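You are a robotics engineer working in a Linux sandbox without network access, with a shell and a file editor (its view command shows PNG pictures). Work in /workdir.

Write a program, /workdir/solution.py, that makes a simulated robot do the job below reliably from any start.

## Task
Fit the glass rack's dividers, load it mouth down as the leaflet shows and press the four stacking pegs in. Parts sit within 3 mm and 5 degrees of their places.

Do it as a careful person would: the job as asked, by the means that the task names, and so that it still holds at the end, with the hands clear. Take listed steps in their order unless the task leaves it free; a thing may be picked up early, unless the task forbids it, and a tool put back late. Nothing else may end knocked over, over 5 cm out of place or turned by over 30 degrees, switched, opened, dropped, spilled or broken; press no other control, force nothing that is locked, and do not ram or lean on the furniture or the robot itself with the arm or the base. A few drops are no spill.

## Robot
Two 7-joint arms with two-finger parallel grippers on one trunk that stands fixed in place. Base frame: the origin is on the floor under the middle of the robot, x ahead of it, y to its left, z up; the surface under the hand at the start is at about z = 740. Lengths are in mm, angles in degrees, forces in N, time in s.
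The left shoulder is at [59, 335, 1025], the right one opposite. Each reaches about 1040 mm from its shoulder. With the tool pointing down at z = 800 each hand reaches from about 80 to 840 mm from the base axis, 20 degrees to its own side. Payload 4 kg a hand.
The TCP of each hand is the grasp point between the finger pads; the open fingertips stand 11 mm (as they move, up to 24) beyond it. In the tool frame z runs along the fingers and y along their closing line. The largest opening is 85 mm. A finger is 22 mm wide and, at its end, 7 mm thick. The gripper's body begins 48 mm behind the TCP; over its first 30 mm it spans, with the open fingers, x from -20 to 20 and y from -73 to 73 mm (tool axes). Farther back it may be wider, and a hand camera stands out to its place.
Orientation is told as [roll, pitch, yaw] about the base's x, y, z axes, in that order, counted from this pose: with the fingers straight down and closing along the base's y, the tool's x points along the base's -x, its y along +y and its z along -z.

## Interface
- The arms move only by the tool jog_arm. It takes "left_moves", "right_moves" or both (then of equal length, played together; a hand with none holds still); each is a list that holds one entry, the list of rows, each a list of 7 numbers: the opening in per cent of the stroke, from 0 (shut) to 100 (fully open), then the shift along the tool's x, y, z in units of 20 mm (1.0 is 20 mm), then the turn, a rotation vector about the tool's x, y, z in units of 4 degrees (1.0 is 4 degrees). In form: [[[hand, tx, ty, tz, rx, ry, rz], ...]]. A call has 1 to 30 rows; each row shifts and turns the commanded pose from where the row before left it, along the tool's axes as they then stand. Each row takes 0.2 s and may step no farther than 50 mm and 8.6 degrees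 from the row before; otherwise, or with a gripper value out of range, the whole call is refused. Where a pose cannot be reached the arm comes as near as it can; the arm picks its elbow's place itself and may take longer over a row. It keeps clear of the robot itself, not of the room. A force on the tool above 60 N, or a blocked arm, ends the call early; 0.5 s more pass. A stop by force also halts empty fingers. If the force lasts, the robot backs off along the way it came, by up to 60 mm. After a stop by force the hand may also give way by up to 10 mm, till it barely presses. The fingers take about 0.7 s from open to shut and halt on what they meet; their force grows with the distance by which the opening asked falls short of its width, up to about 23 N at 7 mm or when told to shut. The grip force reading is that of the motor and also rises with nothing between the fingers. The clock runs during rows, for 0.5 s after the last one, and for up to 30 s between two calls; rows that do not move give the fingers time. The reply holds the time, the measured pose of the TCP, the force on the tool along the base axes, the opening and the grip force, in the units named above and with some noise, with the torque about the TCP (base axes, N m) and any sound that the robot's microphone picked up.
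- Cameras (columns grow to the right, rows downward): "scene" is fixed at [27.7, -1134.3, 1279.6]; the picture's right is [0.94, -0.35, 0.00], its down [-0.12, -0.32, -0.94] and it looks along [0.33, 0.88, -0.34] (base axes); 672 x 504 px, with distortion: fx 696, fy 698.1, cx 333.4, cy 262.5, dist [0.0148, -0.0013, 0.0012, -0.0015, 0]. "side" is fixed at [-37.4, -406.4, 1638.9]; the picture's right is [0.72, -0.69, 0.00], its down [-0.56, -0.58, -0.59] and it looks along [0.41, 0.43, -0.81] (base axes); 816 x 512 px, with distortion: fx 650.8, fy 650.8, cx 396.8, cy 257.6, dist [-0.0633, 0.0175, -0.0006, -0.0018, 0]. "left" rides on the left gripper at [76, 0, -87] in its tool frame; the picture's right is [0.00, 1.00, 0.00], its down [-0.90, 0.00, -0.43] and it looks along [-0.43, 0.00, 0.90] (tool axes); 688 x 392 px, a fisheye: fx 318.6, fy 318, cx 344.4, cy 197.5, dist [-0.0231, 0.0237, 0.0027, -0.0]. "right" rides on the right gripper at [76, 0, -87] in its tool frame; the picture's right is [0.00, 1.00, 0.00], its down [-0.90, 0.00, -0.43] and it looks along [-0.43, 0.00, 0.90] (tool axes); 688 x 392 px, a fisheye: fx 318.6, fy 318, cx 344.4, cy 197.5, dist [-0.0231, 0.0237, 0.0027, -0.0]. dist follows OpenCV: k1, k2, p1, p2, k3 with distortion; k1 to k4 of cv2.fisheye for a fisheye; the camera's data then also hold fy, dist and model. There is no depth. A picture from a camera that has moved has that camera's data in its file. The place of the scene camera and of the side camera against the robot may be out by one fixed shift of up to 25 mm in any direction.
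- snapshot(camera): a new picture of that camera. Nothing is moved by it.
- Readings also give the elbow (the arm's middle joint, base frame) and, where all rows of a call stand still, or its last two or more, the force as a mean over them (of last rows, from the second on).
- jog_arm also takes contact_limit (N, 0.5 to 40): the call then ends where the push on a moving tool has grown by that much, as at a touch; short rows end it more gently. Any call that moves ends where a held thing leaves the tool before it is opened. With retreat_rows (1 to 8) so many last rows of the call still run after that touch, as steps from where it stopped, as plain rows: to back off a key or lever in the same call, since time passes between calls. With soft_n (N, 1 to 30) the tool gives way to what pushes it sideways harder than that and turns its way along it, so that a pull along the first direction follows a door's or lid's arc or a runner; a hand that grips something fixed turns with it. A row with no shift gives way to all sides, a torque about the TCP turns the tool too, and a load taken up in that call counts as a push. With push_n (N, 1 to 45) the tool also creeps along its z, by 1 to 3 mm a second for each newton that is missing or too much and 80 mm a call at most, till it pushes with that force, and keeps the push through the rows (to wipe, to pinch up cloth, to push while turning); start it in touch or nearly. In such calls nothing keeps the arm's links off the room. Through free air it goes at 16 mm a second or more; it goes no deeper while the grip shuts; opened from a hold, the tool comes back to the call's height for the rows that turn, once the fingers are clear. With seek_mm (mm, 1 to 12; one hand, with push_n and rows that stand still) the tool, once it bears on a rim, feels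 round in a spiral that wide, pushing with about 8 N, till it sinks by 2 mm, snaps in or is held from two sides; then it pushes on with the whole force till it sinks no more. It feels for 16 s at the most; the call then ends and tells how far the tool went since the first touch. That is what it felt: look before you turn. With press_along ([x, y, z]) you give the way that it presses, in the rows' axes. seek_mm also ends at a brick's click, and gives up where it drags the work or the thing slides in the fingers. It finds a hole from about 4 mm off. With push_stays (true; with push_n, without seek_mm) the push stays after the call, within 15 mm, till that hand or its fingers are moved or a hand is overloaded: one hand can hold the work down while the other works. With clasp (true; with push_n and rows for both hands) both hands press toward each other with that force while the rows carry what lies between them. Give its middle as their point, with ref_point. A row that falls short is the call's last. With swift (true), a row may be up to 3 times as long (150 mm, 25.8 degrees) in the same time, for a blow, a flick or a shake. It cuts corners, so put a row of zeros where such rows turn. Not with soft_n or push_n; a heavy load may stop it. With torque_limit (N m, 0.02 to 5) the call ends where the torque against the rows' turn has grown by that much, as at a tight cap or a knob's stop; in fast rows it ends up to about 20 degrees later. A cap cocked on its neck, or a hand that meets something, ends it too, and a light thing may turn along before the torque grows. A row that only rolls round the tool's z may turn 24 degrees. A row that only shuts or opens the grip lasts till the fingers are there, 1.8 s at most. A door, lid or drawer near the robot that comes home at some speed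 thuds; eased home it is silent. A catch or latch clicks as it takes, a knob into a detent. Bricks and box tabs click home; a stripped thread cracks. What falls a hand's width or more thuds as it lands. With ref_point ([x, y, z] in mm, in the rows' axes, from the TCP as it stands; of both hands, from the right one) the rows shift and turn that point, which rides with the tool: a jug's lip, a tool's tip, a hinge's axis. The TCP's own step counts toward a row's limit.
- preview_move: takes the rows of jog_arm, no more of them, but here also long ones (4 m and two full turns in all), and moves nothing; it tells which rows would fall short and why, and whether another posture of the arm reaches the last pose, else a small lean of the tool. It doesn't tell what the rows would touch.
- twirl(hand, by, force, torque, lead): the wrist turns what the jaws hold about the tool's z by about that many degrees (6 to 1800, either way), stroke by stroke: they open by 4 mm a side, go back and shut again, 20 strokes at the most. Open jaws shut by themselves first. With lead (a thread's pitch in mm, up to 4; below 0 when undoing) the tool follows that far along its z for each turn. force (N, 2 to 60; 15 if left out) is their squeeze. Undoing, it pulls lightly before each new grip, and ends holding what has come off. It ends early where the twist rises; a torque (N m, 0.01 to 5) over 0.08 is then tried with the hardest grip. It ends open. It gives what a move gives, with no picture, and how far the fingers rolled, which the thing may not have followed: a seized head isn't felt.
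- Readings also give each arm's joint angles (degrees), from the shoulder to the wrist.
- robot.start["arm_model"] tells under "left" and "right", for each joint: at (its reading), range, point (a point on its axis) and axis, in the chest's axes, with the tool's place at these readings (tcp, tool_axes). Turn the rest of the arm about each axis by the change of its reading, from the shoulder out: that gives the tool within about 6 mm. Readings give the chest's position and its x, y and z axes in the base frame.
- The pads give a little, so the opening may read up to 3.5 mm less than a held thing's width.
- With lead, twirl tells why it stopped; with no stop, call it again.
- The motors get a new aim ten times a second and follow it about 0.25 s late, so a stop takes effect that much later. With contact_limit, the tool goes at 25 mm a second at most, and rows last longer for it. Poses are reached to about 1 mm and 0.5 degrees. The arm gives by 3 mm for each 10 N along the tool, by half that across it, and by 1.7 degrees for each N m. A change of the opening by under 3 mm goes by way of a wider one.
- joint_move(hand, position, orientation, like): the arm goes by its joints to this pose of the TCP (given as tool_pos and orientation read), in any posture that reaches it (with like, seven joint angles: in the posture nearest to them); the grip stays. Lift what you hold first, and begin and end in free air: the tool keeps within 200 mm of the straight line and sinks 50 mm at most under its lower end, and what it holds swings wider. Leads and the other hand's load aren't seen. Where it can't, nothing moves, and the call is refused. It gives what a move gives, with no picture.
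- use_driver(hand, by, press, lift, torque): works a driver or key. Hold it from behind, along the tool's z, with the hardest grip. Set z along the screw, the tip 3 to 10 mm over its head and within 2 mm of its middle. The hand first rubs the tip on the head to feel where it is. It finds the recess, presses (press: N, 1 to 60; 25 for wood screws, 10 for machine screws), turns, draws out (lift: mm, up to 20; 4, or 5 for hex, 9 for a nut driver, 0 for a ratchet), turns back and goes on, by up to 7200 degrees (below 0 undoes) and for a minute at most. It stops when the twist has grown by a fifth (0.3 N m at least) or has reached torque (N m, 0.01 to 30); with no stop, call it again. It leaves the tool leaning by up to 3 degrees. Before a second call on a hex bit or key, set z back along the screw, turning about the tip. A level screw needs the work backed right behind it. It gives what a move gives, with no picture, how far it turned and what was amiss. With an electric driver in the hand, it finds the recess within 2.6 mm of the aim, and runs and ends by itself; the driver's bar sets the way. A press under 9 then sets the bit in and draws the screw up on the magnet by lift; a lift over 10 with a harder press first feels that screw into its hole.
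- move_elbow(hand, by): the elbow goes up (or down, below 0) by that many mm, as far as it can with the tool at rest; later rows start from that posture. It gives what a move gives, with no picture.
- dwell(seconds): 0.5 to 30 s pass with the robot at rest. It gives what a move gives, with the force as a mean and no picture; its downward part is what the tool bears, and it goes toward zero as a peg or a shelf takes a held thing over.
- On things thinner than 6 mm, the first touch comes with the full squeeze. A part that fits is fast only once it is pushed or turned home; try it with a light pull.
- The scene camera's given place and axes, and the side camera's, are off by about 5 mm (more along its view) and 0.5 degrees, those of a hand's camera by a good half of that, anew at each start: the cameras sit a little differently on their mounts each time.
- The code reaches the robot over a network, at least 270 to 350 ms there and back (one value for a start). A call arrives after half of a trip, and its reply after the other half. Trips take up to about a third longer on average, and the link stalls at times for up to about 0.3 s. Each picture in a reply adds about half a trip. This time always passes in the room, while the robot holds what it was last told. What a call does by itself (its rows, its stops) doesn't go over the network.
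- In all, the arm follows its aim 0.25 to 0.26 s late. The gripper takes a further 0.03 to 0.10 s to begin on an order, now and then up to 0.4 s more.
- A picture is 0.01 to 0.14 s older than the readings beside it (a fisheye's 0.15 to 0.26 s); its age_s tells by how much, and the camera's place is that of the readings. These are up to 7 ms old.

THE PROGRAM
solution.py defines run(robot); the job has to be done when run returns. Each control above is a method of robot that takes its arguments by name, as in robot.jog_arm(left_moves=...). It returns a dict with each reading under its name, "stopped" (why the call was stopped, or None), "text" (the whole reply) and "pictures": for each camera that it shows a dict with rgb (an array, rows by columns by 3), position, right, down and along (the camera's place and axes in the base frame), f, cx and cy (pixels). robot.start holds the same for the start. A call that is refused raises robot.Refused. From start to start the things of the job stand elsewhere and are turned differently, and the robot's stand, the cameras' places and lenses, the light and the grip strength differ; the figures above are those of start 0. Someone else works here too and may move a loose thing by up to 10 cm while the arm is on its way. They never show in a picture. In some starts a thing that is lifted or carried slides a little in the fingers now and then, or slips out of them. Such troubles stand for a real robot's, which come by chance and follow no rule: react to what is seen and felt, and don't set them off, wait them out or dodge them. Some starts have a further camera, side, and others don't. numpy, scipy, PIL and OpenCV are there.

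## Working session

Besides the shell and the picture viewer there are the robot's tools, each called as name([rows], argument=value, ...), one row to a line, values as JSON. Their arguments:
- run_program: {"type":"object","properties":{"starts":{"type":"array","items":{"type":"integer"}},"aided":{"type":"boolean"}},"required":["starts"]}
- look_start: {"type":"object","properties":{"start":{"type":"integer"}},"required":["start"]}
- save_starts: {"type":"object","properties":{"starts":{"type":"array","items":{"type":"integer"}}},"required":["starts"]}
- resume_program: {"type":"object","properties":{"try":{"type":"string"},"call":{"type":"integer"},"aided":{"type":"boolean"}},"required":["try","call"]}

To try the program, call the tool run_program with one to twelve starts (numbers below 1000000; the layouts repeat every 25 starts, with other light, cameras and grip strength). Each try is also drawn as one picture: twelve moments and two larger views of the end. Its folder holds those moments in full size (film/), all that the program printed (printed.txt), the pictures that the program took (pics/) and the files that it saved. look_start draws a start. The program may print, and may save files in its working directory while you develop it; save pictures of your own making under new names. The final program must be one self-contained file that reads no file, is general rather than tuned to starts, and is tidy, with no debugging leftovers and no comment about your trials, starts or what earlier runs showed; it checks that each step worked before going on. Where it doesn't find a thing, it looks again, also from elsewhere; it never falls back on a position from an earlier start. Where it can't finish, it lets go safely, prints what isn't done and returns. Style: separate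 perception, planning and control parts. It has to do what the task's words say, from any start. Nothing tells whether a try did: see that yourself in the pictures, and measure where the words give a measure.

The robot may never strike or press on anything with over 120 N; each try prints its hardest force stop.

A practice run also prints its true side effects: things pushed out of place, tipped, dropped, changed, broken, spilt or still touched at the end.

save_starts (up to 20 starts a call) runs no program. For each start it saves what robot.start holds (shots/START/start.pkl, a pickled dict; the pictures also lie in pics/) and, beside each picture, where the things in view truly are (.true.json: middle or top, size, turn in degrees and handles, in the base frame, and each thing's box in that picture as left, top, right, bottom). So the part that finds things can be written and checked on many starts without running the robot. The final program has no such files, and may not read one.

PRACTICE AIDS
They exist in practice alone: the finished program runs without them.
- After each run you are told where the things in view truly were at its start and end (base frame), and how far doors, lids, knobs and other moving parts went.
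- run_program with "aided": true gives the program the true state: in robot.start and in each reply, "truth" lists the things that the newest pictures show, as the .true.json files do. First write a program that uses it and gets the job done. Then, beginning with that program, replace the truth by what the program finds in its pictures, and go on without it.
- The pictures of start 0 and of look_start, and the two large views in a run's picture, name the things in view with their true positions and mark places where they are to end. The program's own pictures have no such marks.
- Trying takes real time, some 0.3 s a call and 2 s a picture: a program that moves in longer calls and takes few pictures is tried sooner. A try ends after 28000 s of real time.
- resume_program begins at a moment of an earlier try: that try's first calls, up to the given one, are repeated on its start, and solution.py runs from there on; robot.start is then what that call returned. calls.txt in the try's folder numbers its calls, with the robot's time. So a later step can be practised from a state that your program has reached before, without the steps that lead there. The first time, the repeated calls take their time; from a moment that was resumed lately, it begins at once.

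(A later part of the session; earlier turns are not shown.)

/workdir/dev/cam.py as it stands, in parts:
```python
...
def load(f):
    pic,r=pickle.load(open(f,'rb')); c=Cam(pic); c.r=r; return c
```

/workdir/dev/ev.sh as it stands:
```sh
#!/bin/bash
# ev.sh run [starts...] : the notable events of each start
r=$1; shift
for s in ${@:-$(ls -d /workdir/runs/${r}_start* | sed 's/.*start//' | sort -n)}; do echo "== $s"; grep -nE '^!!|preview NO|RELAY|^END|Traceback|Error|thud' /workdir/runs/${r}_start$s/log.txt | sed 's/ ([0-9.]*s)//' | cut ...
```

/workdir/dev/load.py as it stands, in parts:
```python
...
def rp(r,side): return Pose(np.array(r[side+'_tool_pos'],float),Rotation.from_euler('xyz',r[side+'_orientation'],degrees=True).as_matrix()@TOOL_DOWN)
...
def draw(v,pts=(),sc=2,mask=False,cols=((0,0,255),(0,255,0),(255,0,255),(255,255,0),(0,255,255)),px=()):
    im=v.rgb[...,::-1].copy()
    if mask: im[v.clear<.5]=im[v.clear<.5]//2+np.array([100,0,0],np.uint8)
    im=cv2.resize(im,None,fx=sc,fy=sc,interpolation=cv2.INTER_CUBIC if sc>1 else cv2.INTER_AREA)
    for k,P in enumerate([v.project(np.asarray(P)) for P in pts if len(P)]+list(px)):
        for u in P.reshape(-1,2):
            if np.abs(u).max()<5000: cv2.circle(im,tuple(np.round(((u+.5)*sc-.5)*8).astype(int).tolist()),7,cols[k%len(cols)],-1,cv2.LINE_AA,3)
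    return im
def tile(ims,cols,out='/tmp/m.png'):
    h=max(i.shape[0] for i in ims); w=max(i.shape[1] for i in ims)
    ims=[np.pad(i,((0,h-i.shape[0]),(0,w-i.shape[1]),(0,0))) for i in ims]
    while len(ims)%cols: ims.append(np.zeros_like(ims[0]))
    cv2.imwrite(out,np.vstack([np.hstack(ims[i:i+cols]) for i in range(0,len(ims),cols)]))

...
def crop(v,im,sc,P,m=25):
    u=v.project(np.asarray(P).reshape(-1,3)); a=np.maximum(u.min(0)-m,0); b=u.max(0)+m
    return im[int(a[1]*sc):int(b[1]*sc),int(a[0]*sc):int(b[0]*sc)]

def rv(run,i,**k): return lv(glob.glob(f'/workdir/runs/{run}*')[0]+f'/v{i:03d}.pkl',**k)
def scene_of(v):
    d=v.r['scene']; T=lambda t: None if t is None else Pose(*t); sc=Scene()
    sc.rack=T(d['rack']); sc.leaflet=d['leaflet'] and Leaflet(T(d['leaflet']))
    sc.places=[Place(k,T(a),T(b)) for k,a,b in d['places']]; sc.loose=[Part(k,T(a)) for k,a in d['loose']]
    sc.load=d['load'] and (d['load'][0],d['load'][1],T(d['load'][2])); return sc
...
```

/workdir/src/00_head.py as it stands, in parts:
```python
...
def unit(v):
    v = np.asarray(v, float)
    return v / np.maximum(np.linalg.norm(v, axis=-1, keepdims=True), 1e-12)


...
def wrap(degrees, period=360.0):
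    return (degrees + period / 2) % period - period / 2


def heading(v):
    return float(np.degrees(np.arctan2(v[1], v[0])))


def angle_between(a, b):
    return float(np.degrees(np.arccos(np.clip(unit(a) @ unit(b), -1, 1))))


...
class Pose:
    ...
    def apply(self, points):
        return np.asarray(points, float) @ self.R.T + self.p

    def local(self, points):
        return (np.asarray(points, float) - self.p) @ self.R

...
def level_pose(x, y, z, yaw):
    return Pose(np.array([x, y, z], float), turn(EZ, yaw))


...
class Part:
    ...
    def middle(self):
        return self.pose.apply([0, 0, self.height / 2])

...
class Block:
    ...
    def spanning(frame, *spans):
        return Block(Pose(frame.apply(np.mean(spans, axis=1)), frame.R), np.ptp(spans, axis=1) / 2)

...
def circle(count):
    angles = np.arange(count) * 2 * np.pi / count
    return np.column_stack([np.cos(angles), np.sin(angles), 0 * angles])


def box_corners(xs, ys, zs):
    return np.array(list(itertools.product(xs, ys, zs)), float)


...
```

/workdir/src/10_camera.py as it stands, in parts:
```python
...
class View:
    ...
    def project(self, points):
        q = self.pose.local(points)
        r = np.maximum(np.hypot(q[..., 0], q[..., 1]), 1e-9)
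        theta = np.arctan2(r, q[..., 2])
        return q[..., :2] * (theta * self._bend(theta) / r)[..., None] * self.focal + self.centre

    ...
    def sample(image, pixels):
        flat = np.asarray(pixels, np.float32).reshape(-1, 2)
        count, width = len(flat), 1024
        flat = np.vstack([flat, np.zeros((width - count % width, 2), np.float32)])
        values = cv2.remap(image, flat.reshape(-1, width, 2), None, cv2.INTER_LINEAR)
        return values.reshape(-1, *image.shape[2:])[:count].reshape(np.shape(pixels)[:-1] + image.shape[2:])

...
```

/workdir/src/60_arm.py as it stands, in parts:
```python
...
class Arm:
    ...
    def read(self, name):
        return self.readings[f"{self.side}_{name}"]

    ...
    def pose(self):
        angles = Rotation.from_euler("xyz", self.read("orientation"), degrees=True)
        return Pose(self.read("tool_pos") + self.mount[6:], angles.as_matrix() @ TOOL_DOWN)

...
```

```bash
cd /workdir; cat src/20_rack.py; python3 - <<'E'
import pickle,numpy as np
np.set_printoptions(suppress=True,precision=2,linewidth=200)
d=pickle.load(open('shots/0/start.pkl','rb'))
for s in('left','right'):
    m=d['arm_model'][s]
    for k,v in m.items(): print(s,k,np.array(v).tolist() if not isinstance(v,str) else v)
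E
```

```text
# ---- The rack

def rack_edges():
    """Points on the edges of the rack's top, their tangents and the way off the top face."""
    rows = []
    for quarter in range(4):
        Q = turn(EZ, 90 * quarter)
        side = []
        for s in np.arange(-90.0, 90.1, 4.0):
            if quarter == 2 and abs(s) < TAG_HALF + 3:
                continue
            if abs(abs(s) - GUIDE) > 8:
                side.append(([RACK_INNER, s, RACK_WALL], EY, -EX, 0))
            side.append(([RACK_OUTER, s, RACK_WALL], EY, EX, 1))
        for s in np.arange(-7.5, 7.6, 2.5):
            side.append(([RACK_HALF, POST + s, RACK_TOP], EY, EX, 2))
            side.append(([POST + s, RACK_HALF, RACK_TOP], EX, EY, 2))
        for a in np.radians(np.arange(0, 360, 20)):
            out = np.array([np.cos(a), np.sin(a), 0])
            side.append(([POST, POST, RACK_TOP] + POST_HOLE * out, np.cross(EZ, out), -out, 3))
        rows += [(Q @ p, Q @ t, Q @ o, k) for p, t, o, k in side]
    return tuple(np.array(column) for column in zip(*rows))


RACK_POINTS, RACK_TANGENTS, RACK_OFF_TOP, RACK_EDGE_KIND = rack_edges()


def redness(rgb):
    r, g, b = np.moveaxis(rgb.astype(np.float32), -1, 0)
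    return np.clip((r - np.maximum(g, b) - 1.5 * np.maximum(g - b, 0)) / (r + 20), 0, 1)


def search_rack(views):
    """The rack's rough pose, from where its rim and post holes fit a plan of the pictures best."""
    step, span = 2.0, 480.0
    middle = np.array([560.0, 0.0, TABLE + RACK_WALL])
    u, v = np.meshgrid(np.arange(-span, span, step), np.arange(-span, span, step))
    plans = []
    for view in views:
        pixels = view.project(middle + np.stack([u, v, 0 * u], -1))
        plans.append((view, view.sample(np.log(cv2.GaussianBlur(view.grey, (0, 0), 0.8) + 12), pixels),
                      view.sample(view.clear, pixels)))
    rim, post = round((RACK_INNER + RACK_OUTER) / 2 / step), round(POST / step)
    best = (-np.inf, None)
    for yaw in np.arange(-45.0, 45.0, 2.0):
        warp = cv2.getRotationMatrix2D((span / step, span / step), yaw, 1.0)
        walls, holes = [np.zeros_like(u, np.float32) for _ in range(2)], np.zeros_like(u, np.float32)
        for view, grey, clear in plans:
            grey, clear = (cv2.warpAffine(a, warp, a.shape[::-1]) for a in (grey, clear))
            clear = cv2.erode(clear, np.ones((7, 7), np.uint8))
            eye = (view.pose.p - middle) @ turn(EZ, yaw)
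            for axis, ahead in ((1, eye[0] > u), (0, eye[1] > v)):
                face = np.where(ahead, np.roll(grey, -3, axis), np.roll(grey, 3, axis))
                walls[axis] += np.tanh((grey - face) / 0.2) * clear
            ring = np.minimum.reduce([np.roll(grey, k, axis) for k in (-4, 4) for axis in (0, 1)])
            holes += np.clip((ring - grey) / 0.4, 0, 1) * clear
        score = sum(np.roll(cv2.blur(walls[axis], (1, 90) if axis else (90, 1)), k, axis)
                    for axis in (0, 1) for k in (-rim, rim))
        holes = cv2.dilate(holes, np.ones((3, 3), np.uint8))
        score += 0.5 * sum(np.roll(holes, (j, k), (0, 1)) for j in (-post, post) for k in (-post, post))
        score[np.hypot(u, v) > span - 180] = -np.inf
        at = np.unravel_index(score.argmax(), score.shape)
        if score[at] > best[0]:
            x, y, _ = middle + turn(EZ, yaw) @ [u[at], v[at], 0]
            best = (score[at], level_pose(x, y, TABLE, yaw))
    return best[1]


def face_tag(views, rack):
    """The rack's pose turned so that the red tag is on its -x wall; None if no tag is seen."""
    along = np.arange(-TAG_HALF + 8, TAG_HALF - 7, 4.0)
    tag = np.array([[-RACK_OUTER + d, s, RACK_TOP] for s in along for d in (1.0, 3.0)])
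    poses = [rack @ level_pose(0, 0, 0, 90 * quarter) for quarter in range(4)]
    red = [max(float(np.mean(redness(view.sample(view.rgb, view.project(pose.apply(tag))))
                             * view.sees(pose.apply(tag)))) for view in views) for pose in poses]
    second, first = sorted(red)[-2:]
    return poses[int(np.argmax(red))] if first > max(0.06, 2 * second) else None


def rack_matches(view, rack, reach, seen=True):
    """The model's edge points found in this view: indices, pixels, normals; and how many were sought."""
    points, off = rack.apply(RACK_POINTS), RACK_OFF_TOP @ rack.R.T
    pixels, normals = view.normals(points, RACK_TANGENTS @ rack.R.T, off)
    facing = np.sum(unit(view.pose.p - points) * off, axis=1)
    darker = (facing > 0.08) | (RACK_EDGE_KIND == 3)
    offset, found = view.edge_offsets(view.grey, pixels, normals, reach, np.where(darker, -1, 0), 7.0)
    sought = seen & view.sees(points) & (darker | (facing < -0.01))
    index = np.flatnonzero(found & sought)
    return index, (pixels + offset[:, None] * normals)[index], normals[index], int(sought.sum())


def rack_errors(view, rack, match):
    index, pixels, normals, _ = match
    return np.sum((view.project(rack.apply(RACK_POINTS[index])) - pixels) * normals, axis=1)


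def fit_rack(views, rack, obstacles=(), reaches=(4, 2.5, 2)):
    """Refines the rack's pose. Gives it and the share of its sought edges that lie where it says."""
    seen = [view.sees(rack.apply(RACK_POINTS), obstacles) for view in views]
    state = np.array([*rack.p[:2], rack.yaw])
    for reach in reaches:
        pose = level_pose(*state[:2], rack.p[2], state[2])
        matches = [rack_matches(view, pose, reach, s) for view, s in zip(views, seen)]
        if sum(len(m[0]) for m in matches) < 30:
            return rack, 0.0

        def errors(s):
            moved = level_pose(s[0], s[1], rack.p[2], s[2])
            return np.concatenate([rack_errors(v, moved, m) for v, m in zip(views, matches)])

        state = least_squares(errors, state, loss="cauchy", f_scale=reach / 5).x
    share = np.sum(np.abs(errors(state)) < 0.9) / sum(m[3] for m in matches)
    return level_pose(*state[:2], rack.p[2], state[2]), float(share)


def rack_shift(view, rack, span=12.0):
    """The shift and turn of the rack that lay its model best on this one view's edges."""
    smooth = np.log(cv2.GaussianBlur(view.grey, (0, 0), 1.3) + 12)
    slope = np.dstack([cv2.Sobel(smooth, cv2.CV_32F, *axis, scale=0.125) * view.clear for axis in ((1, 0), (0, 1))])
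    off = RACK_OFF_TOP @ rack.R.T
    points = rack.apply(RACK_POINTS)
    _, normals = view.normals(points, RACK_TANGENTS @ rack.R.T, off)
    darker = (np.sum(unit(view.pose.p - points) * off, axis=1) > 0.08) | (RACK_EDGE_KIND == 3)
    best = np.zeros(4)
    for step, reach in ((1.5, (span, span, 9, 1.5)), (0.75, (1.5, 1.5, 3, 0.75))):
        ranges = [np.arange(-r, r + 0.01, step * k) for r, k in zip(reach, (1, 1, 2, 1))]
        trials = best + np.array(list(itertools.product(*ranges)))
        swing = np.cross(EZ, points - rack.p) * np.pi / 180
        moved = points + trials[:, None, :3] + trials[:, None, 3:] * swing
        across = np.tanh(np.sum(view.sample(slope, view.project(moved)) * normals, axis=2) / 0.04)
        best = trials[np.where(darker, -across, 0.5 * np.abs(across)).sum(axis=1).argmax()]
    return best


def fit_mount(views, rack):
    """Finds how the camera truly sits on its hand, from views of the rack taken from several sides.

    Gives the mount, the rack's pose and the share of edges that fit in the worst view.
    """
    start = np.array([0, 0, 0, 0, 0, 0, *rack.p[:2], TABLE, rack.yaw, 0.0])
    spread = np.array([4, 4, 4, 0.5, 0.5, 0.5, 1e3, 1e3, 0.6, 1e3, 0.5])

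    def place(s):
        for view in views:
            view.set_mount(np.append(s[:6], np.zeros(3)))
        return level_pose(*s[6:10])

    rack = place(start)
    seen = [level_pose(*(rack.p + shift[:3]), rack.yaw + shift[3]) for shift in (rack_shift(v, rack) for v in views)]
    matches = [rack_matches(view, pose, 3) for view, pose in zip(views, seen)]
    state = start
    for reach in (2.5, 2, 2):
        def each(s):
            pose = place(s)
            return [rack_errors(v, pose, m) + s[10] for v, m in zip(views, matches)]

        state = least_squares(lambda s: np.concatenate(each(s) + [(s - start) / spread]),
                              state, loss="soft_l1", f_scale=0.4).x
        pose = place(state)
        matches = [rack_matches(view, pose, reach) for view in views]
    share = min(np.sum(np.abs(e) < 0.9) / max(m[3], 1) for e, m in zip(each(state), matches))
    return state[:6], place(state), float(share)
left at [-10.09, 32.4, -48.76, 79.5, 24.25, 78.84, 141.16]
left range [[-175.0, 175.0], [-126.0, 126.0], [-175.0, 175.0], [2.0, 145.0], [-175.0, 175.0], [-117.0, 117.0], [-175.0, 175.0]]
left point [[60.0, 330.0, -128.4], [59.1, 335.3, 0.0], [168.9, 361.3, 177.6], [276.7, 376.2, 357.8], [432.8, 243.2, 320.1], [513.6, 177.9, 299.6], [513.5, 177.8, 132.1]]
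left axis [[0.0, 0.0, -1.0], [-0.1752, 0.9845, 0.0], [0.5276, 0.0939, 0.8443], [0.5096, 0.7602, -0.4029], [0.7645, -0.615, -0.1935], [0.6268, 0.7792, 0.0], [0.0, 0.0, -1.0]]
left slides [False, False, False, False, False, False, False]
left tcp [513.5, 177.8, -9.9]
left tool_axes [[-1.0, -0.0004, 0.0], [-0.0004, 1.0, 0.0], [0.0, 0.0, -1.0]]
right at [-31.17, 33.05, -69.28, 87.37, 31.09, 81.07, 140.14]
right range [[-175.0, 175.0], [-126.0, 126.0], [-175.0, 175.0], [2.0, 145.0], [-175.0, 175.0], [-117.0, 117.0], [-175.0, 175.0]]
right point [[60.0, -330.0, -128.4], [57.2, -334.6, 0.0], [152.1, -399.4, 176.3], [247.1, -454.3, 355.9], [402.1, -317.8, 327.0], [482.3, -250.6, 310.7], [482.4, -250.4, 143.2]]
right axis [[0.0, 0.0, 1.0], [0.5176, 0.8556, 0.0], [-0.4666, 0.2822, -0.8382], [-0.4877, 0.7085, 0.51], [-0.7585, -0.6332, 0.1543], [-0.6409, 0.7677, -0.0002], [-0.0008, -0.0004, 1.0]]
right slides [False, False, False, False, False, False, False]
right tcp [482.5, -250.3, 1.2]
right tool_axes [[-1.0, 0.0001, -0.0008], [0.0001, 1.0, 0.0004], [0.0008, 0.0004, -1.0]]
```

```bash
cd /workdir; cat > /tmp/j.py <<'E'
exec(open('/workdir/dev/load.py').read())
rows=[]
for run in sorted(glob.glob('runs/010_start*')):
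    s=int(run.split('start')[1])
    for f in sorted(glob.glob(run+'/v*.pkl')):
        pic,r=pickle.load(open(f,'rb'))
        for side in SIDES:
            T=rp(r,side); q=np.array(r[side+'_joint angles']); E=np.array(r[side+'_elbow'],float)
            C=np.array(r['chest position'],float); A=np.array(r['chest axes'],float)
            S=C+A.T@np.array([59,335*SIDES[side],0])
            rows.append([s,int(f[-7:-4]),SIDES[side],*T.p,*T.R.ravel(),*q,*E,*S])
np.save('/tmp/j.npy',np.array(rows)); print(len(rows))
E
python3 /tmp/j.py
cat > /tmp/j2.py <<'E'
exec(open('/workdir/dev/load.py').read())
import matplotlib; matplotlib.use('Agg'); import matplotlib.pyplot as plt
D=np.load('/tmp/j.npy'); _,i=np.unique(np.round(D[:,[0,2,3,4,5]]/3),axis=0,return_index=True); D=D[np.sort(i)]
s,n,sg=D[:,:3].T; P=D[:,3:6]; R=D[:,6:15].reshape(-1,3,3); q=D[:,15:22]; E=D[:,22:25]; S=D[:,25:28]
W=P-309.5*R[:,:,2]; d=W-S; L=np.linalg.norm(d,axis=1); u=d/L[:,None]
up=unit(EZ-u[:,2:]*u); out=sg[:,None]*np.cross(up,u)
sw=np.degrees(np.arctan2(((E-S)*out).sum(1),((E-S)*up).sum(1)))
el=np.degrees(np.arcsin(u[:,2]))+np.degrees(np.arccos((420.8**2-314.4**2+L*L)/(2*L*420.8)))
az=sg*np.degrees(np.arctan2(d[:,1],d[:,0]))
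print(np.unique(np.round(S),axis=0))
ok=q[:,1]>0
f,a=plt.subplots(2,3,figsize=(16,10))
a[0,0].scatter(el,sw,c=ok,s=5,cmap='coolwarm'); a[0,0].set(xlabel='elev',ylabel='swivel')
a[0,1].scatter(az[ok],sw[ok],c=el[ok],s=5); a[0,1].set(xlabel='az',ylabel='swivel')
a[0,2].scatter(el[ok],q[ok,0],c=az[ok],s=5); a[0,2].set(xlabel='elev',ylabel='q1')
a[1,0].scatter(el[ok],q[ok,1],c=sw[ok],s=5); a[1,0].set(xlabel='elev',ylabel='q2')
a[1,1].scatter(q[ok,5],sw[ok],c=el[ok],s=5); a[1,1].set(xlabel='q6',ylabel='swivel')
a[1,2].scatter(q[ok,4],q[ok,2],c=el[ok],s=5); a[1,2].set(xlabel='q5',ylabel='q3')
plt.tight_layout(); plt.savefig('/tmp/m.png',dpi=70)
E
python3 /tmp/j2.py
```

```text
3408Traceback (most recent call last):
  File "/tmp/j2.py", line 2, in <module>
    import matplotlib; matplotlib.use('Agg'); import matplotlib.pyplot as plt
    ^^^^^^^^^^^^^^^^^
ModuleNotFoundError: No module named 'matplotlib'
```

```bash
cd /workdir; cat > dev/plot.py <<'E'
def scat(x,y,c=None,lab='',size=(520,380)):
    x,y=np.asarray(x,float),np.asarray(y,float); im=np.full((size[1],size[0],3),255,np.uint8)
    c=np.zeros(len(x)) if c is None else np.asarray(c,float)
    cm=cv2.applyColorMap((255*(c-c.min())/max(np.ptp(c),1e-9)).astype(np.uint8)[:,None],cv2.COLORMAP_JET)[:,0]
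    fx=lambda v:int(40+(v-x.min())/max(np.ptp(x),1e-9)*(size[0]-50)); fy=lambda v:int(size[1]-25-(v-y.min())/max(np.ptp(y),1e-9)*(size[1]-50))
    for a in np.linspace(x.min(),x.max(),7): cv2.line(im,(fx(a),20),(fx(a),size[1]-25),(225,)*3); cv2.putText(im,'%.4g'%round(a,1),(fx(a)-15,size[1]-8),0,.4,(0,0,0))
    for a in np.linspace(y.min(),y.max(),7): cv2.line(im,(40,fy(a)),(size[0],fy(a)),(225,)*3); cv2.putText(im,'%.4g'%round(a,1),(0,fy(a)),0,.4,(0,0,0))
    for a,b,k in zip(x,y,cm): cv2.circle(im,(fx(a),fy(b)),2,k.tolist(),-1)
    cv2.putText(im,lab+' c %.0f..%.0f'%(c.min(),c.max()),(45,14),0,.45,(0,0,0)); return im
E
sed -i '/matplotlib/d;/^f,a=/,$d' /tmp/j2.py; cat >> /tmp/j2.py <<'E'
exec(open('/workdir/dev/plot.py').read())
tile([scat(el,sw,~ok,'swivel vs elev'),scat(az[ok],sw[ok],el[ok],'swivel vs az'),scat(el[ok],(q[:,0])[ok],az[ok],'q1 vs elev'),scat(el[ok],q[ok,1],sw[ok],'q2 vs elev'),scat(q[ok,5],sw[ok],el[ok],'swivel vs q6'),scat(L[ok],sw[ok],el[ok],'swivel vs L')],3)
E
python3 /tmp/j2.py
```

```text
[[  59. -335. 1025.]
 [  59.  335. 1025.]]
```

View /tmp/m.png

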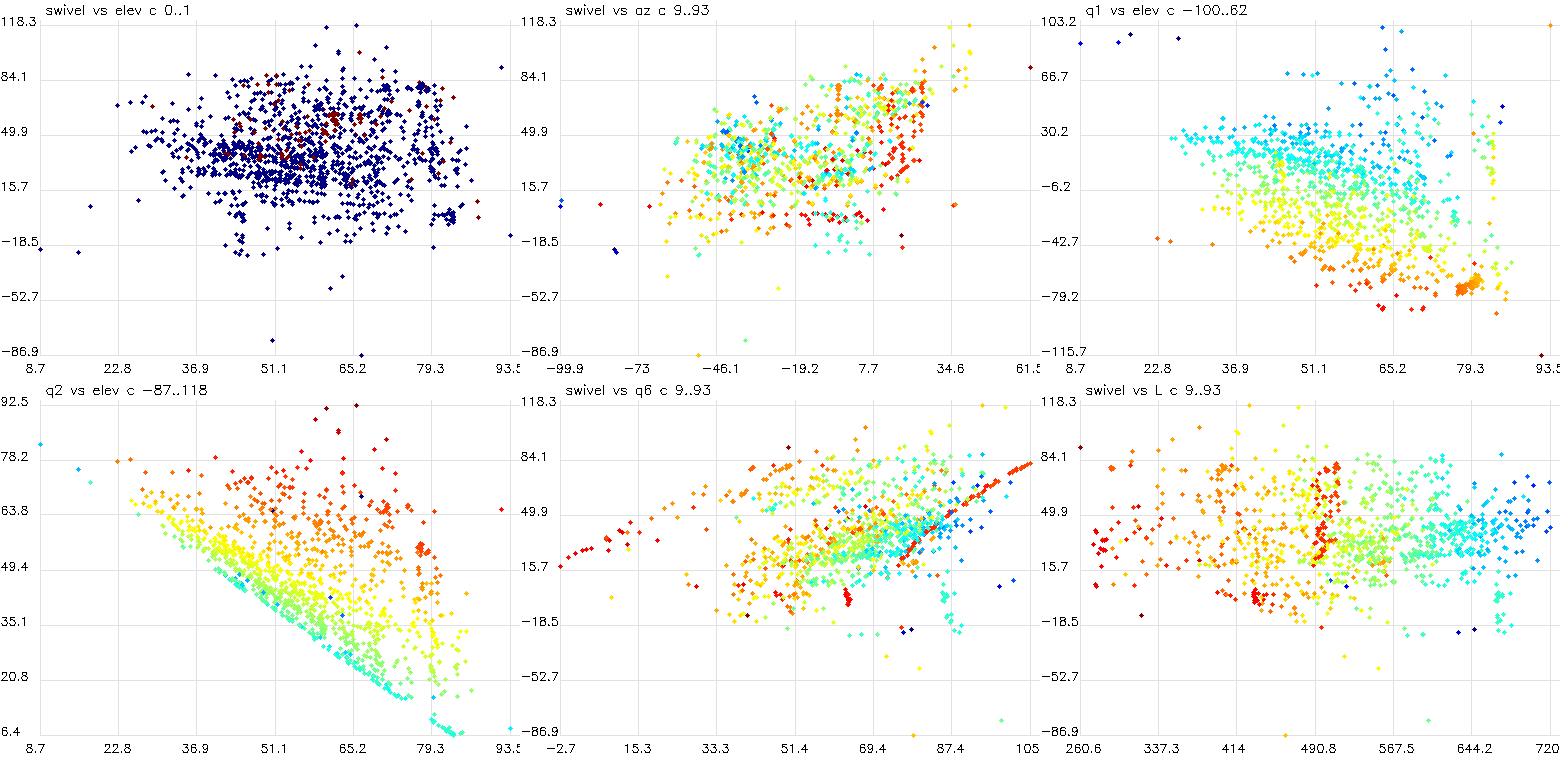

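```bash
cd /workdir; cat > /tmp/t.py <<'E'
exec(open('/workdir/dev/load.py').read())
ims=[]
for s in (3,7,0,2):
    run=f'010_start{s}'
    # scene after the survey
    fs=sorted(glob.glob(f'runs/{run}/v*.pkl'))
    for i in range(18,30):
        v=rv(run,i); S=scene_of(v)
        D=[p for p in S.loose if p.kind in DIVIDERS]
        if len(D)==4: break
    D.sort(key=lambda p:p.middle[0]); c=np.mean([p.pose.p for p in D],0); a=unit(D[3].pose.p-D[0].pose.p)
    yaw=np.mean([wrap(p.pose.yaw-90-heading(a),180) for p in D])+heading(a)
    F=level_pose(c[0],c[1],TABLE,yaw); print(s,F.p,yaw,[(p.kind,F.local(p.pose.p).round(1).tolist()) for p in D])
    # a late view that looks on the empty tray
    best=None
    for i in range(60,len(fs)):
        pic,r=pickle.load(open(fs[i],'rb')); 
        pos=np.array(pic['position']); d=F.p-pos; sc=angle_between(d,pic['along'])+0.1*np.linalg.norm(d)
        if best is None or sc<best[0]: best=(sc,i+1)
    v=rv(run,best[1]); print(best,v.pose.p)
    X,Y=np.meshgrid(np.arange(170,-190,-.6),np.arange(150,-150,-.6),indexing='ij')
    im=v.sample(v.rgb,v.project(F.apply(np.stack([X,Y,0*X+TRAY],-1))))[...,::-1].copy()
    for x in range(-150,151,50): cv2.line(im,(0,int((170-x)/.6)),(12,int((170-x)/.6)),(0,0,255)); cv2.putText(im,str(x),(14,int((170-x)/.6)+4),0,.4,(0,0,255))
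    for y in range(-100,101,50): cv2.line(im,(int((150-y)/.6),0),(int((150-y)/.6),12),(0,0,255)); cv2.putText(im,str(y),(int((150-y)/.6)-10,24),0,.4,(0,0,255))
    ims.append(im)
tile(ims,4)
E
python3 /tmp/t.py
```

```text
3 [511.15 355.68 740.  ] -2.3507936559971263 [('yellow', [-82.5, -0.0, 6.4]), ('blue', [-27.2, 0.1, 6.0]), ('yellow', [27.5, 0.1, 5.8]), ('blue', [82.2, -0.2, 5.2])]
(np.float64(44.883331037544195), 103) [318.22 359.64 966.46]
7 [546.65 245.78 740.  ] 0.1538060047271541 [('yellow', [-82.2, 0.2, 5.6]), ('blue', [-27.1, 0.2, 5.4]), ('yellow', [27.8, -0.1, 5.4]), ('blue', [81.6, -0.3, 4.0])]
(np.float64(48.012277049505656), 124) [451.04 342.85 992.15]
0 [447.98 294.16 740.  ] 0.12145758132364046 [('yellow', [-82.6, -0.1, 6.0]), ('blue', [-27.5, -0.1, 6.1]), ('yellow', [27.7, 0.2, 5.8]), ('blue', [82.4, 0.0, 5.8])]
(np.float64(47.472057180219466), 118) [598.04 376.4  970.12]
2 [598.41 310.72 740.  ] -0.9628929103169772 [('yellow', [-82.4, 0.1, 5.6]), ('blue', [-27.8, -0.3, 5.5]), ('yellow', [27.6, 0.3, 5.3]), ('blue', [82.5, -0.2, 5.1])]
(np.float64(64.1982235494631), 62) [ 474.35 -195.17  999.88]
```

View /tmp/m.png

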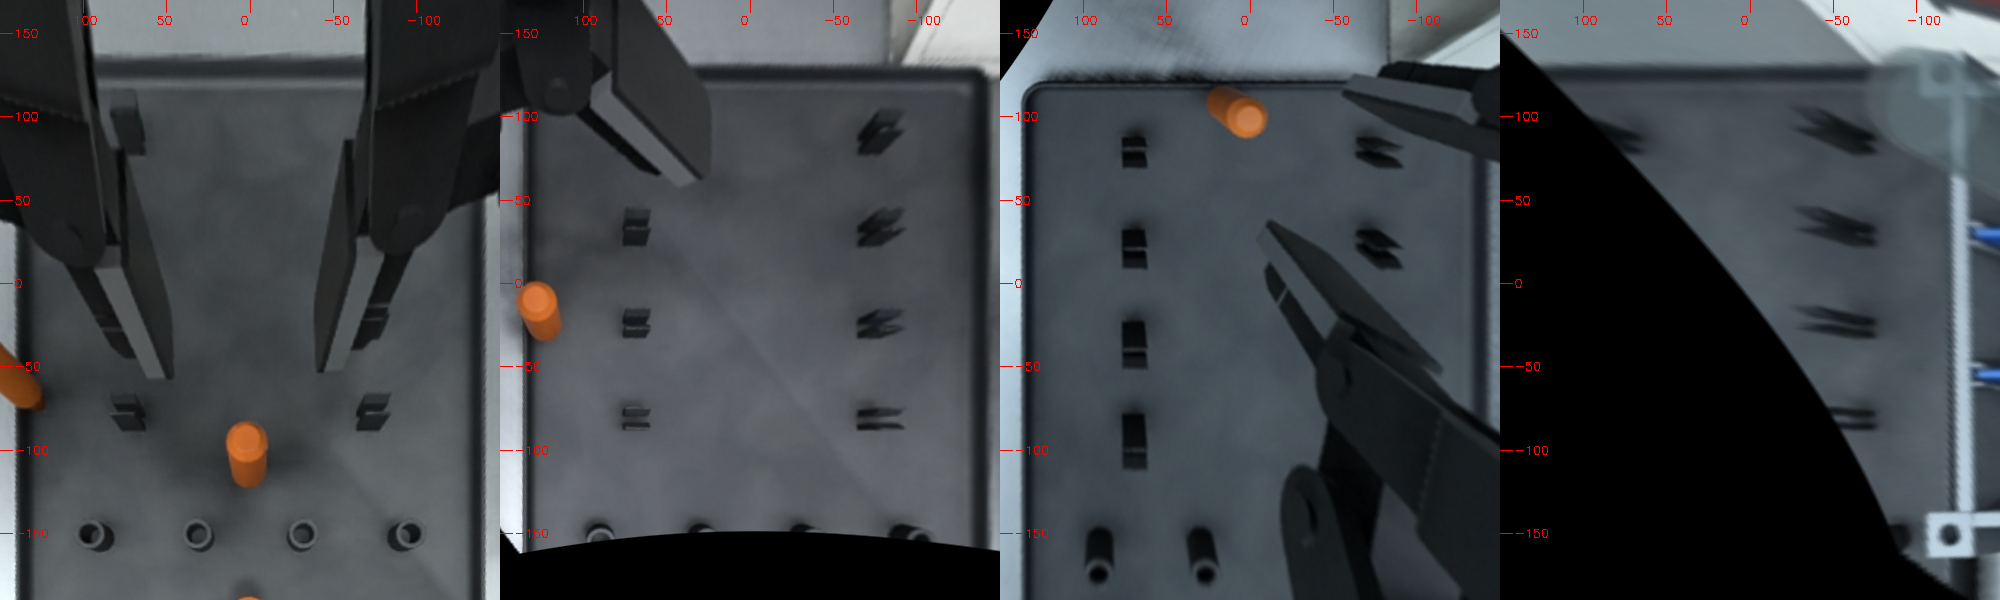

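```bash
cd /workdir; cat > /tmp/t.py <<'E'
exec(open('/workdir/dev/load.py').read())
def fit(F):
    B=[Block.spanning(F,(x-4.5,x+4.5),(y-7,y+7),(TRAY,25)) for x in (-82.5,-27.5,27.5,82.5) for y in (-70,70)]
    B+=[Block.spanning(F,(-160.5,-144.5),(y-8,y+8),(TRAY,19)) for y in (-90,-30,30,90)]
    B+=[Block.spanning(F,(-190,120),(y-2,y+2),(TRAY,11)) for y in (-133,133)]+[Block.spanning(F,(x-2,x+2),(-135,135),(TRAY,11)) for x in (-188,118)]
    return B
ims=[]
for s in (3,7,0,9):
    run=f'010_start{s}'
    fs=sorted(glob.glob(f'runs/{run}/v*.pkl'))
    for i in range(18,30):
        v=rv(run,i); S=scene_of(v)
        D=[p for p in S.loose if p.kind in DIVIDERS]
        if len(D)==4: break
    D.sort(key=lambda p:p.middle[0]); c=np.mean([p.pose.p for p in D],0); a=unit(D[3].pose.p-D[0].pose.p)
    yaw=np.mean([wrap(p.pose.yaw-90-heading(a),180) for p in D])+heading(a)
    F=level_pose(c[0],c[1],TABLE,yaw)
    best=None
    for i in range(6,len(fs)):
        pic,r=pickle.load(open(fs[i],'rb')); 
        pos=np.array(pic['position']); d=F.apply([-150,0,0])-pos; sc=angle_between(d,pic['along'])+0.2*np.linalg.norm(d)+20*d[2]/-np.linalg.norm(d)
        if best is None or sc<best[0]: best=(sc,i+1)
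    v=rv(run,best[1]); im=draw(v,sc=3)
    for b in fit(F):
        C=b.pose.apply(box_corners((-1,1),(-1,1),(-1,1))*b.half)
        for i,j in itertools.combinations(range(8),2):
            if bin(i^j).count('1')==1 and (i&1 or j&1):
                u=(v.project(np.linspace(C[i],C[j],12))+.5)*3-.5
                cv2.polylines(im,[np.round(u*8).astype(np.int32)],False,(0,255,0),1,cv2.LINE_AA,3)
    im=np.clip(crop(v,im,3,F.apply(box_corners((-200,-20),(-140,140),(0,))),10).astype(float)*1.5,0,255).astype(np.uint8)
    k=min(900/im.shape[1],600/im.shape[0]); ims.append(cv2.resize(im,None,fx=k,fy=k,interpolation=cv2.INTER_AREA))
tile(ims,2)
E
python3 /tmp/t.py
```

```text
(no output)
```

View /tmp/m.png

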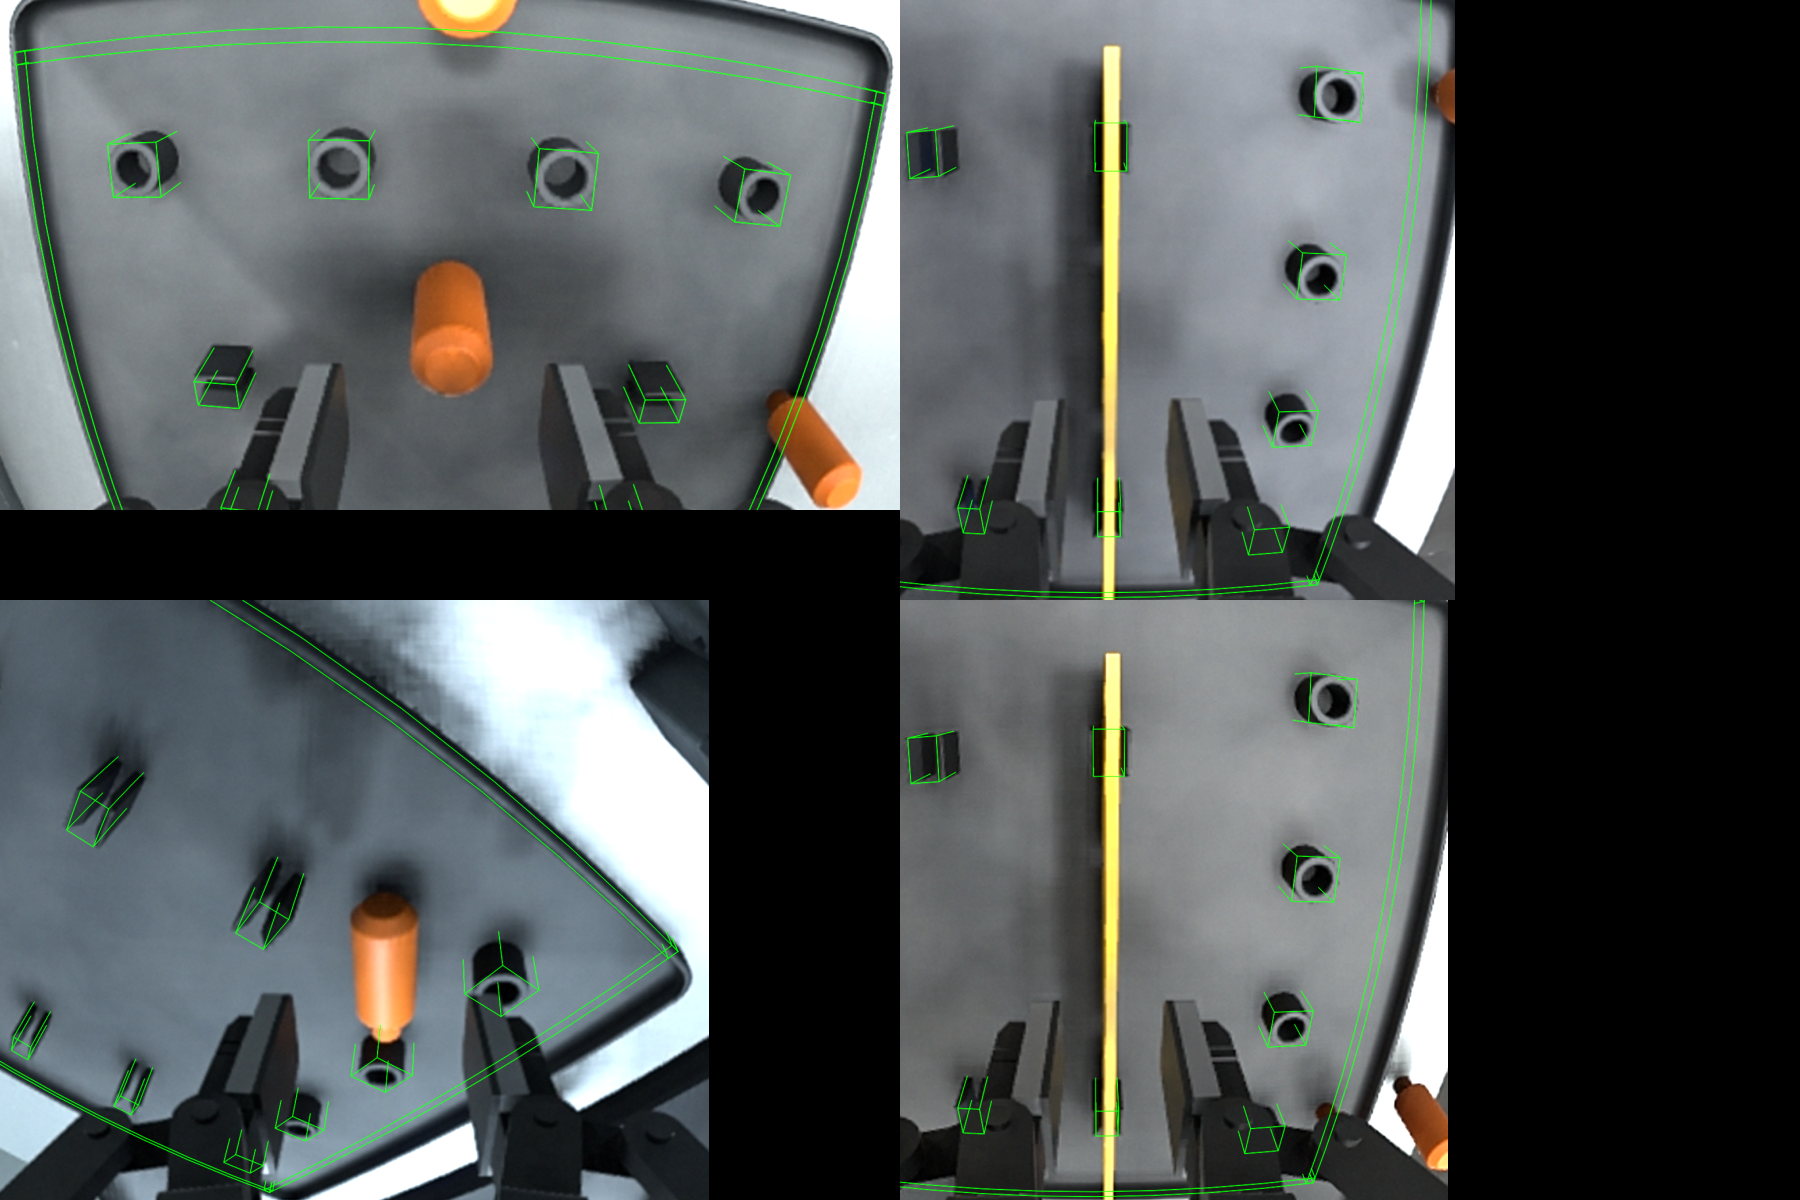

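```bash
cd /workdir; ls runs/010_start9 | grep -v '^v' ; grep -n -m1 SETBACK runs/010_start2/log.txt; sed -n '18,48p' runs/010_start2/log.txt | cut -c1-170; N=40 W=150 dev/ev.sh 010 8
```

```text
calls.txt
film
film.png
log.txt
pics
printed.txt
solution.py
35:!! SETBACK in calibrate : the rack did not keep its place in the pictures
     #18 l t33.9 n11 [668.4 322.6 992.4] e [-0.3 -1.2 -0.2] [  0.   0. 180.] F [1.1 0.5 1.1] w 85.2   
     look v009 left [668.4 322.6 992.4] call 19
     #21 l t37.6 n10 [389.4 326.8 993.8] e [0.7 3.  1.2] [  0.   0. 180.] F [-0.3  0.5  0.4] w 85.2   
     look v010 left [389.4 326.8 993.8] call 22
     #23 l t45.7 n28 [ 419.6  461.4 1041.4] e [-0.4 -0.5  1.4] [ 0. -0.  0.] F [-0.2  0.5  0.8] w 85.2   
     #24 r t49.3 n14 [515.5 -95.5 963. ] e [-0.2  0.7  1.3] [ 0. -0.  0.] F [ 0.5 -0.1  0. ] w 85.2   
     look v011 right [515.5 -95.5 963. ] call 25
     #26 r t52.0 n7 [524.5  24.1 933.1] e [0.  0.3 0. ] [ 0. -0.  0.] F [-0.6 -0.1 -0.4] w 85.2   
     look v012 right [524.5  24.1 933.1] call 27
     #28 r t54.6 n6 [438.1  23.6 933. ] e [ 0.4 -0.2 -1.4] [ -0. -22.   0.] F [ 0.2 -0.3  0.3] w 85.2   
     look v013 right [438.1  23.6 933. ] call 29
     #30 r t59.5 n18 [516.1 -36.1 930.6] e [ 0.4 -1.1  0.5] [ 22.   0. -90.] F [ 0.4 -0.7 -0.1] w 85.2   
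     look v014 right [516.1 -36.1 930.6] call 31
     #32 r t64.5 n18 [457.1  24.8 930.2] e [0.2 1.  0.1] [   0.  -22. -180.] F [ 0.6 -1.1 -0.9] w 85.2   
     look v015 right [457.1  24.8 930.2] call 33
     #34 r t67.6 n9 [ 467.  -106.5  956.8] e [-0.7 -0.3 -2.5] [  -0.  -10. -180.] F [ 0.1  0.  -0.1] w 85.2   
     look v016 right [ 467.  -106.5  956.8] call 35
!! SETBACK in calibrate : the rack did not keep its place in the pictures
     #36 r t76.9 n29 [ 420.  -437.2 1040.6] e [0.  0.9 0.6] [ 0.  0. -0.] F [-0.1  0.6  0.3] w 85.2   
     look v017 right [ 420.  -437.2 1040.6] call 37
     #38 l t80.8 n12 [ 418.2   57.5 1039.6] e [-1.8 -2.5 -0.4] [ 0. -0.  0.] F [ 0.5 -0.1  0.2] w 85.2   
     look v018 left [ 418.2   57.5 1039.6] call 39
     #40 l t85.1 n8 [516.8 140.3 961.3] e [ 1.2 -0.9 -0.4] [ 0.  0. -0.] F [ 0.6  0.3 -0.8] w 85.2   
     look v019 left [516.8 140.3 961.3] call 41
     #42 l t87.7 n6 [526.3  21.4 934.4] e [1.9 0.2 1.3] [ 0. -0. -0.] F [ 0.4 -0.6 -0.5] w 85.2   
     look v020 left [526.3  21.4 934.4] call 43
     #44 l t90.2 n6 [439.   21.4 936. ] e [1.4 0.2 1.6] [ -0. -22.  -0.] F [-0.1 -0.3  0. ] w 85.2   
     look v021 left [439.   21.4 936. ] call 45
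     #46 l t95.2 n18 [516.1  80.7 929.4] e [ 0.5  0.7 -0.7] [-22.  -0.  90.] F [ 0.3  0.2 -0.2] w 85.2   
     look v022 left [516.1  80.7 929.4] call 47
     #48 l t100.1 n18 [455.7  22.  929. ] e [-1.1  0.8 -1.1] [  0. -22. 180.] F [ 0.   1.  -0.5] w 85.2   
== 8
160:  preview NO right right hand would fall short: row 4, 5 (row 4: joint 1 at its end (1 is at the shoulder); short by 207.0 mm and 3.0 degrees; ano
161:  preview NO right right hand would fall short: row 4, 5 (row 4: joint 1 at its end (1 is at the shoulder); short by 207.0 mm and 41.0 degrees; an
162:  preview NO right right hand would fall short: row 4, 5 (row 4: joint 1 at its end (1 is at the shoulder); short by 207.0 mm and 8.0 degrees; ano
163:  preview NO right right hand would fall short: row 4, 5 (row 4: joint 1 at its end (1 is at the shoulder); short by 206.0 mm and 51.0 degrees; an
164:  preview NO right right hand would fall short: row 4, 5 (row 4: joint 1 at its end (1 is at the shoulder); short by 249.0 mm and 35.0 degrees; an
165:  preview NO right right hand would fall short: row 4, 5 (row 4: joint 1 at its end (1 is at the shoulder); short by 236.0 mm and 46.0 degrees; an
166:  preview NO right right hand would fall short: row 5, 6 (row 5: joint 1 at its end (1 is at the shoulder); short by 81.0 mm and 2.0 degrees; anot
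167:  preview NO right right hand would fall short: row 4, 5 (row 4: joint 1 at its end (1 is at the shoulder); short by 88.0 mm and 3.0 degrees; anot
168:  preview NO right right hand would fall short: row 4, 5 (row 4: joint 1 at its end (1 is at the shoulder); short by 165.0 mm and 23.0 degrees; an
169:  preview NO right right hand would fall short: row 4, 5 (row 4: joint 1 at its end (1 is at the shoulder); short by 181.0 mm and 36.0 degrees; an
171:  preview NO right right hand would fall short: row 5, 6, 7 (row 5: joint 1 at its end (1 is at the shoulder); short by 38.0 mm and 5.0 degrees; a
172:  preview NO right right hand would fall short: row 4, 5, 6 (row 4: joint 1 at its end (1 is at the shoulder); short by 53.0 mm and 7.0 degrees; a
173:  preview NO right right hand would fall short: row 5, 6, 7 (row 5: joint 1 at its end (1 is at the shoulder); short by 47.0 mm and 7.0 degrees; a
174:  preview NO right right hand would fall short: row 4, 5, 6 (row 4: joint 1 at its end (1 is at the shoulder); short by 59.0 mm and 11.0 degrees; 
175:  preview NO right right hand would fall short: row 1, 2, 4, 5, 6, 7, 8, 9 (row 1: joint 1 at its end (1 is at the shoulder); short by 3.0 mm and 
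176:  preview NO right right hand would fall short: row 1, 2, 3, 4, 5, 6, 7, 8, 9 (row 1: joint 1 at its end (1 is at the shoulder); short by 16.0 mm 
177:  preview NO right right hand would fall short: row 2, 3 (row 2: joint 1 at its end (1 is at the shoulder); short by 41.0 mm and 0.0 degrees; anot
178:  preview NO right right hand would fall short: row 2, 3 (row 2: joint 1 at its end (1 is at the shoulder); short by 61.0 mm and 1.0 degrees; anot
179:  preview NO right right hand would fall short: row 2, 3 (row 2: joint 1 at its end (1 is at the shoulder); short by 91.0 mm and 8.0 degrees; anot
181:RELAY PLAN left clear at [ 405.  -111.   784.3] tilt 0 cost 51.4 open 66 tool [ 405.  -111.   818.3] [ -0.   0. 165.] end [630.3 395.8 822.4] [  0
204:  preview NO right right hand would fall short: row 4, 5 (row 4: joint 1 at its end (1 is at the shoulder); short by 215.0 mm and 3.0 degrees; ano
205:  preview NO right right hand would fall short: row 4, 5 (row 4: joint 1 at its end (1 is at the shoulder); short by 215.0 mm and 5.0 degrees; ano
206:  preview NO right right hand would fall short: row 4, 5 (row 4: joint 1 at its end (1 is at the shoulder); short by 215.0 mm and 11.0 degrees; an
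207:  preview NO right right hand would fall short: row 4, 5 (row 4: joint 1 at its end (1 is at the shoulder); short by 215.0 mm and 2.0 degrees; ano
208:  preview NO right right hand would fall short: row 4, 5 (row 4: joint 1 at its end (1 is at the shoulder); short by 245.0 mm and 36.0 degrees; an
209:  preview NO right right hand would fall short: row 4, 5, 6 (row 4: joint 1 at its end (1 is at the shoulder); short by 41.0 mm and 7.0 degrees; a
210:  preview NO right right hand would fall short: row 4, 5 (row 4: joint 1 at its end (1 is at the shoulder); short by 188.0 mm and 27.0 degrees; an
211:  preview NO right right hand would fall short: row 4, 5 (row 4: joint 1 at its end (1 is at the shoulder); short by 93.0 mm and 2.0 degrees; anot
212:  preview NO right right hand would fall short: row 4, 5 (row 4: joint 1 at its end (1 is at the shoulder); short by 192.0 mm and 17.0 degrees; an
213:  preview NO right right hand would fall short: row 4, 5 (row 4: joint 1 at its end (1 is at the shoulder); short by 175.0 mm and 18.0 degrees; an
215:RELAY PLAN right clear at [ 505.2 -194.2  788.7] tilt 0 cost 6.1 open 66 tool [ 505.2 -194.2  822.7] [-0. -0.  0.] end [ 404.3 -111.5  817. ] [ 0.
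236:  preview NO right right hand would fall short: row 4, 5 (row 4: joint 1 at its end (1 is at the shoulder); short by 206.0 mm and 3.0 degrees; ano
237:  preview NO right right hand would fall short: row 4, 5 (row 4: joint 1 at its end (1 is at the shoulder); short by 207.0 mm and 8.0 degrees; ano
238:  preview NO right right hand would fall short: row 4, 5 (row 4: joint 1 at its end (1 is at the shoulder); short by 208.0 mm and 8.0 degrees; ano
239:  preview NO right right hand would fall short: row 4, 5 (row 4: joint 1 at its end (1 is at the shoulder); short by 208.0 mm and 19.0 degrees; an
240:  preview NO right right hand would fall short: row 4, 5 (row 4: joint 1 at its end (1 is at the shoulder); short by 237.0 mm and 46.0 degrees; an
241:  preview NO right right hand would fall short: row 4, 5 (row 4: joint 1 at its end (1 is at the shoulder); short by 251.0 mm and 36.0 degrees; an
242:  preview NO right right hand would fall short: row 4, 5 (row 4: joint 1 at its end (1 is at the shoulder); short by 182.0 mm and 36.0 degrees; an
243:  preview NO right right hand would fall short: row 4, 5 (row 4: joint 1 at its end (1 is at the shoulder); short by 207.0 mm and 25.0 degrees; an
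244:  preview NO right right hand would fall short: row 4, 5, 6 (row 4: joint 1 at its end (1 is at the shoulder); short by 62.0 mm and 15.0 degrees; 
```

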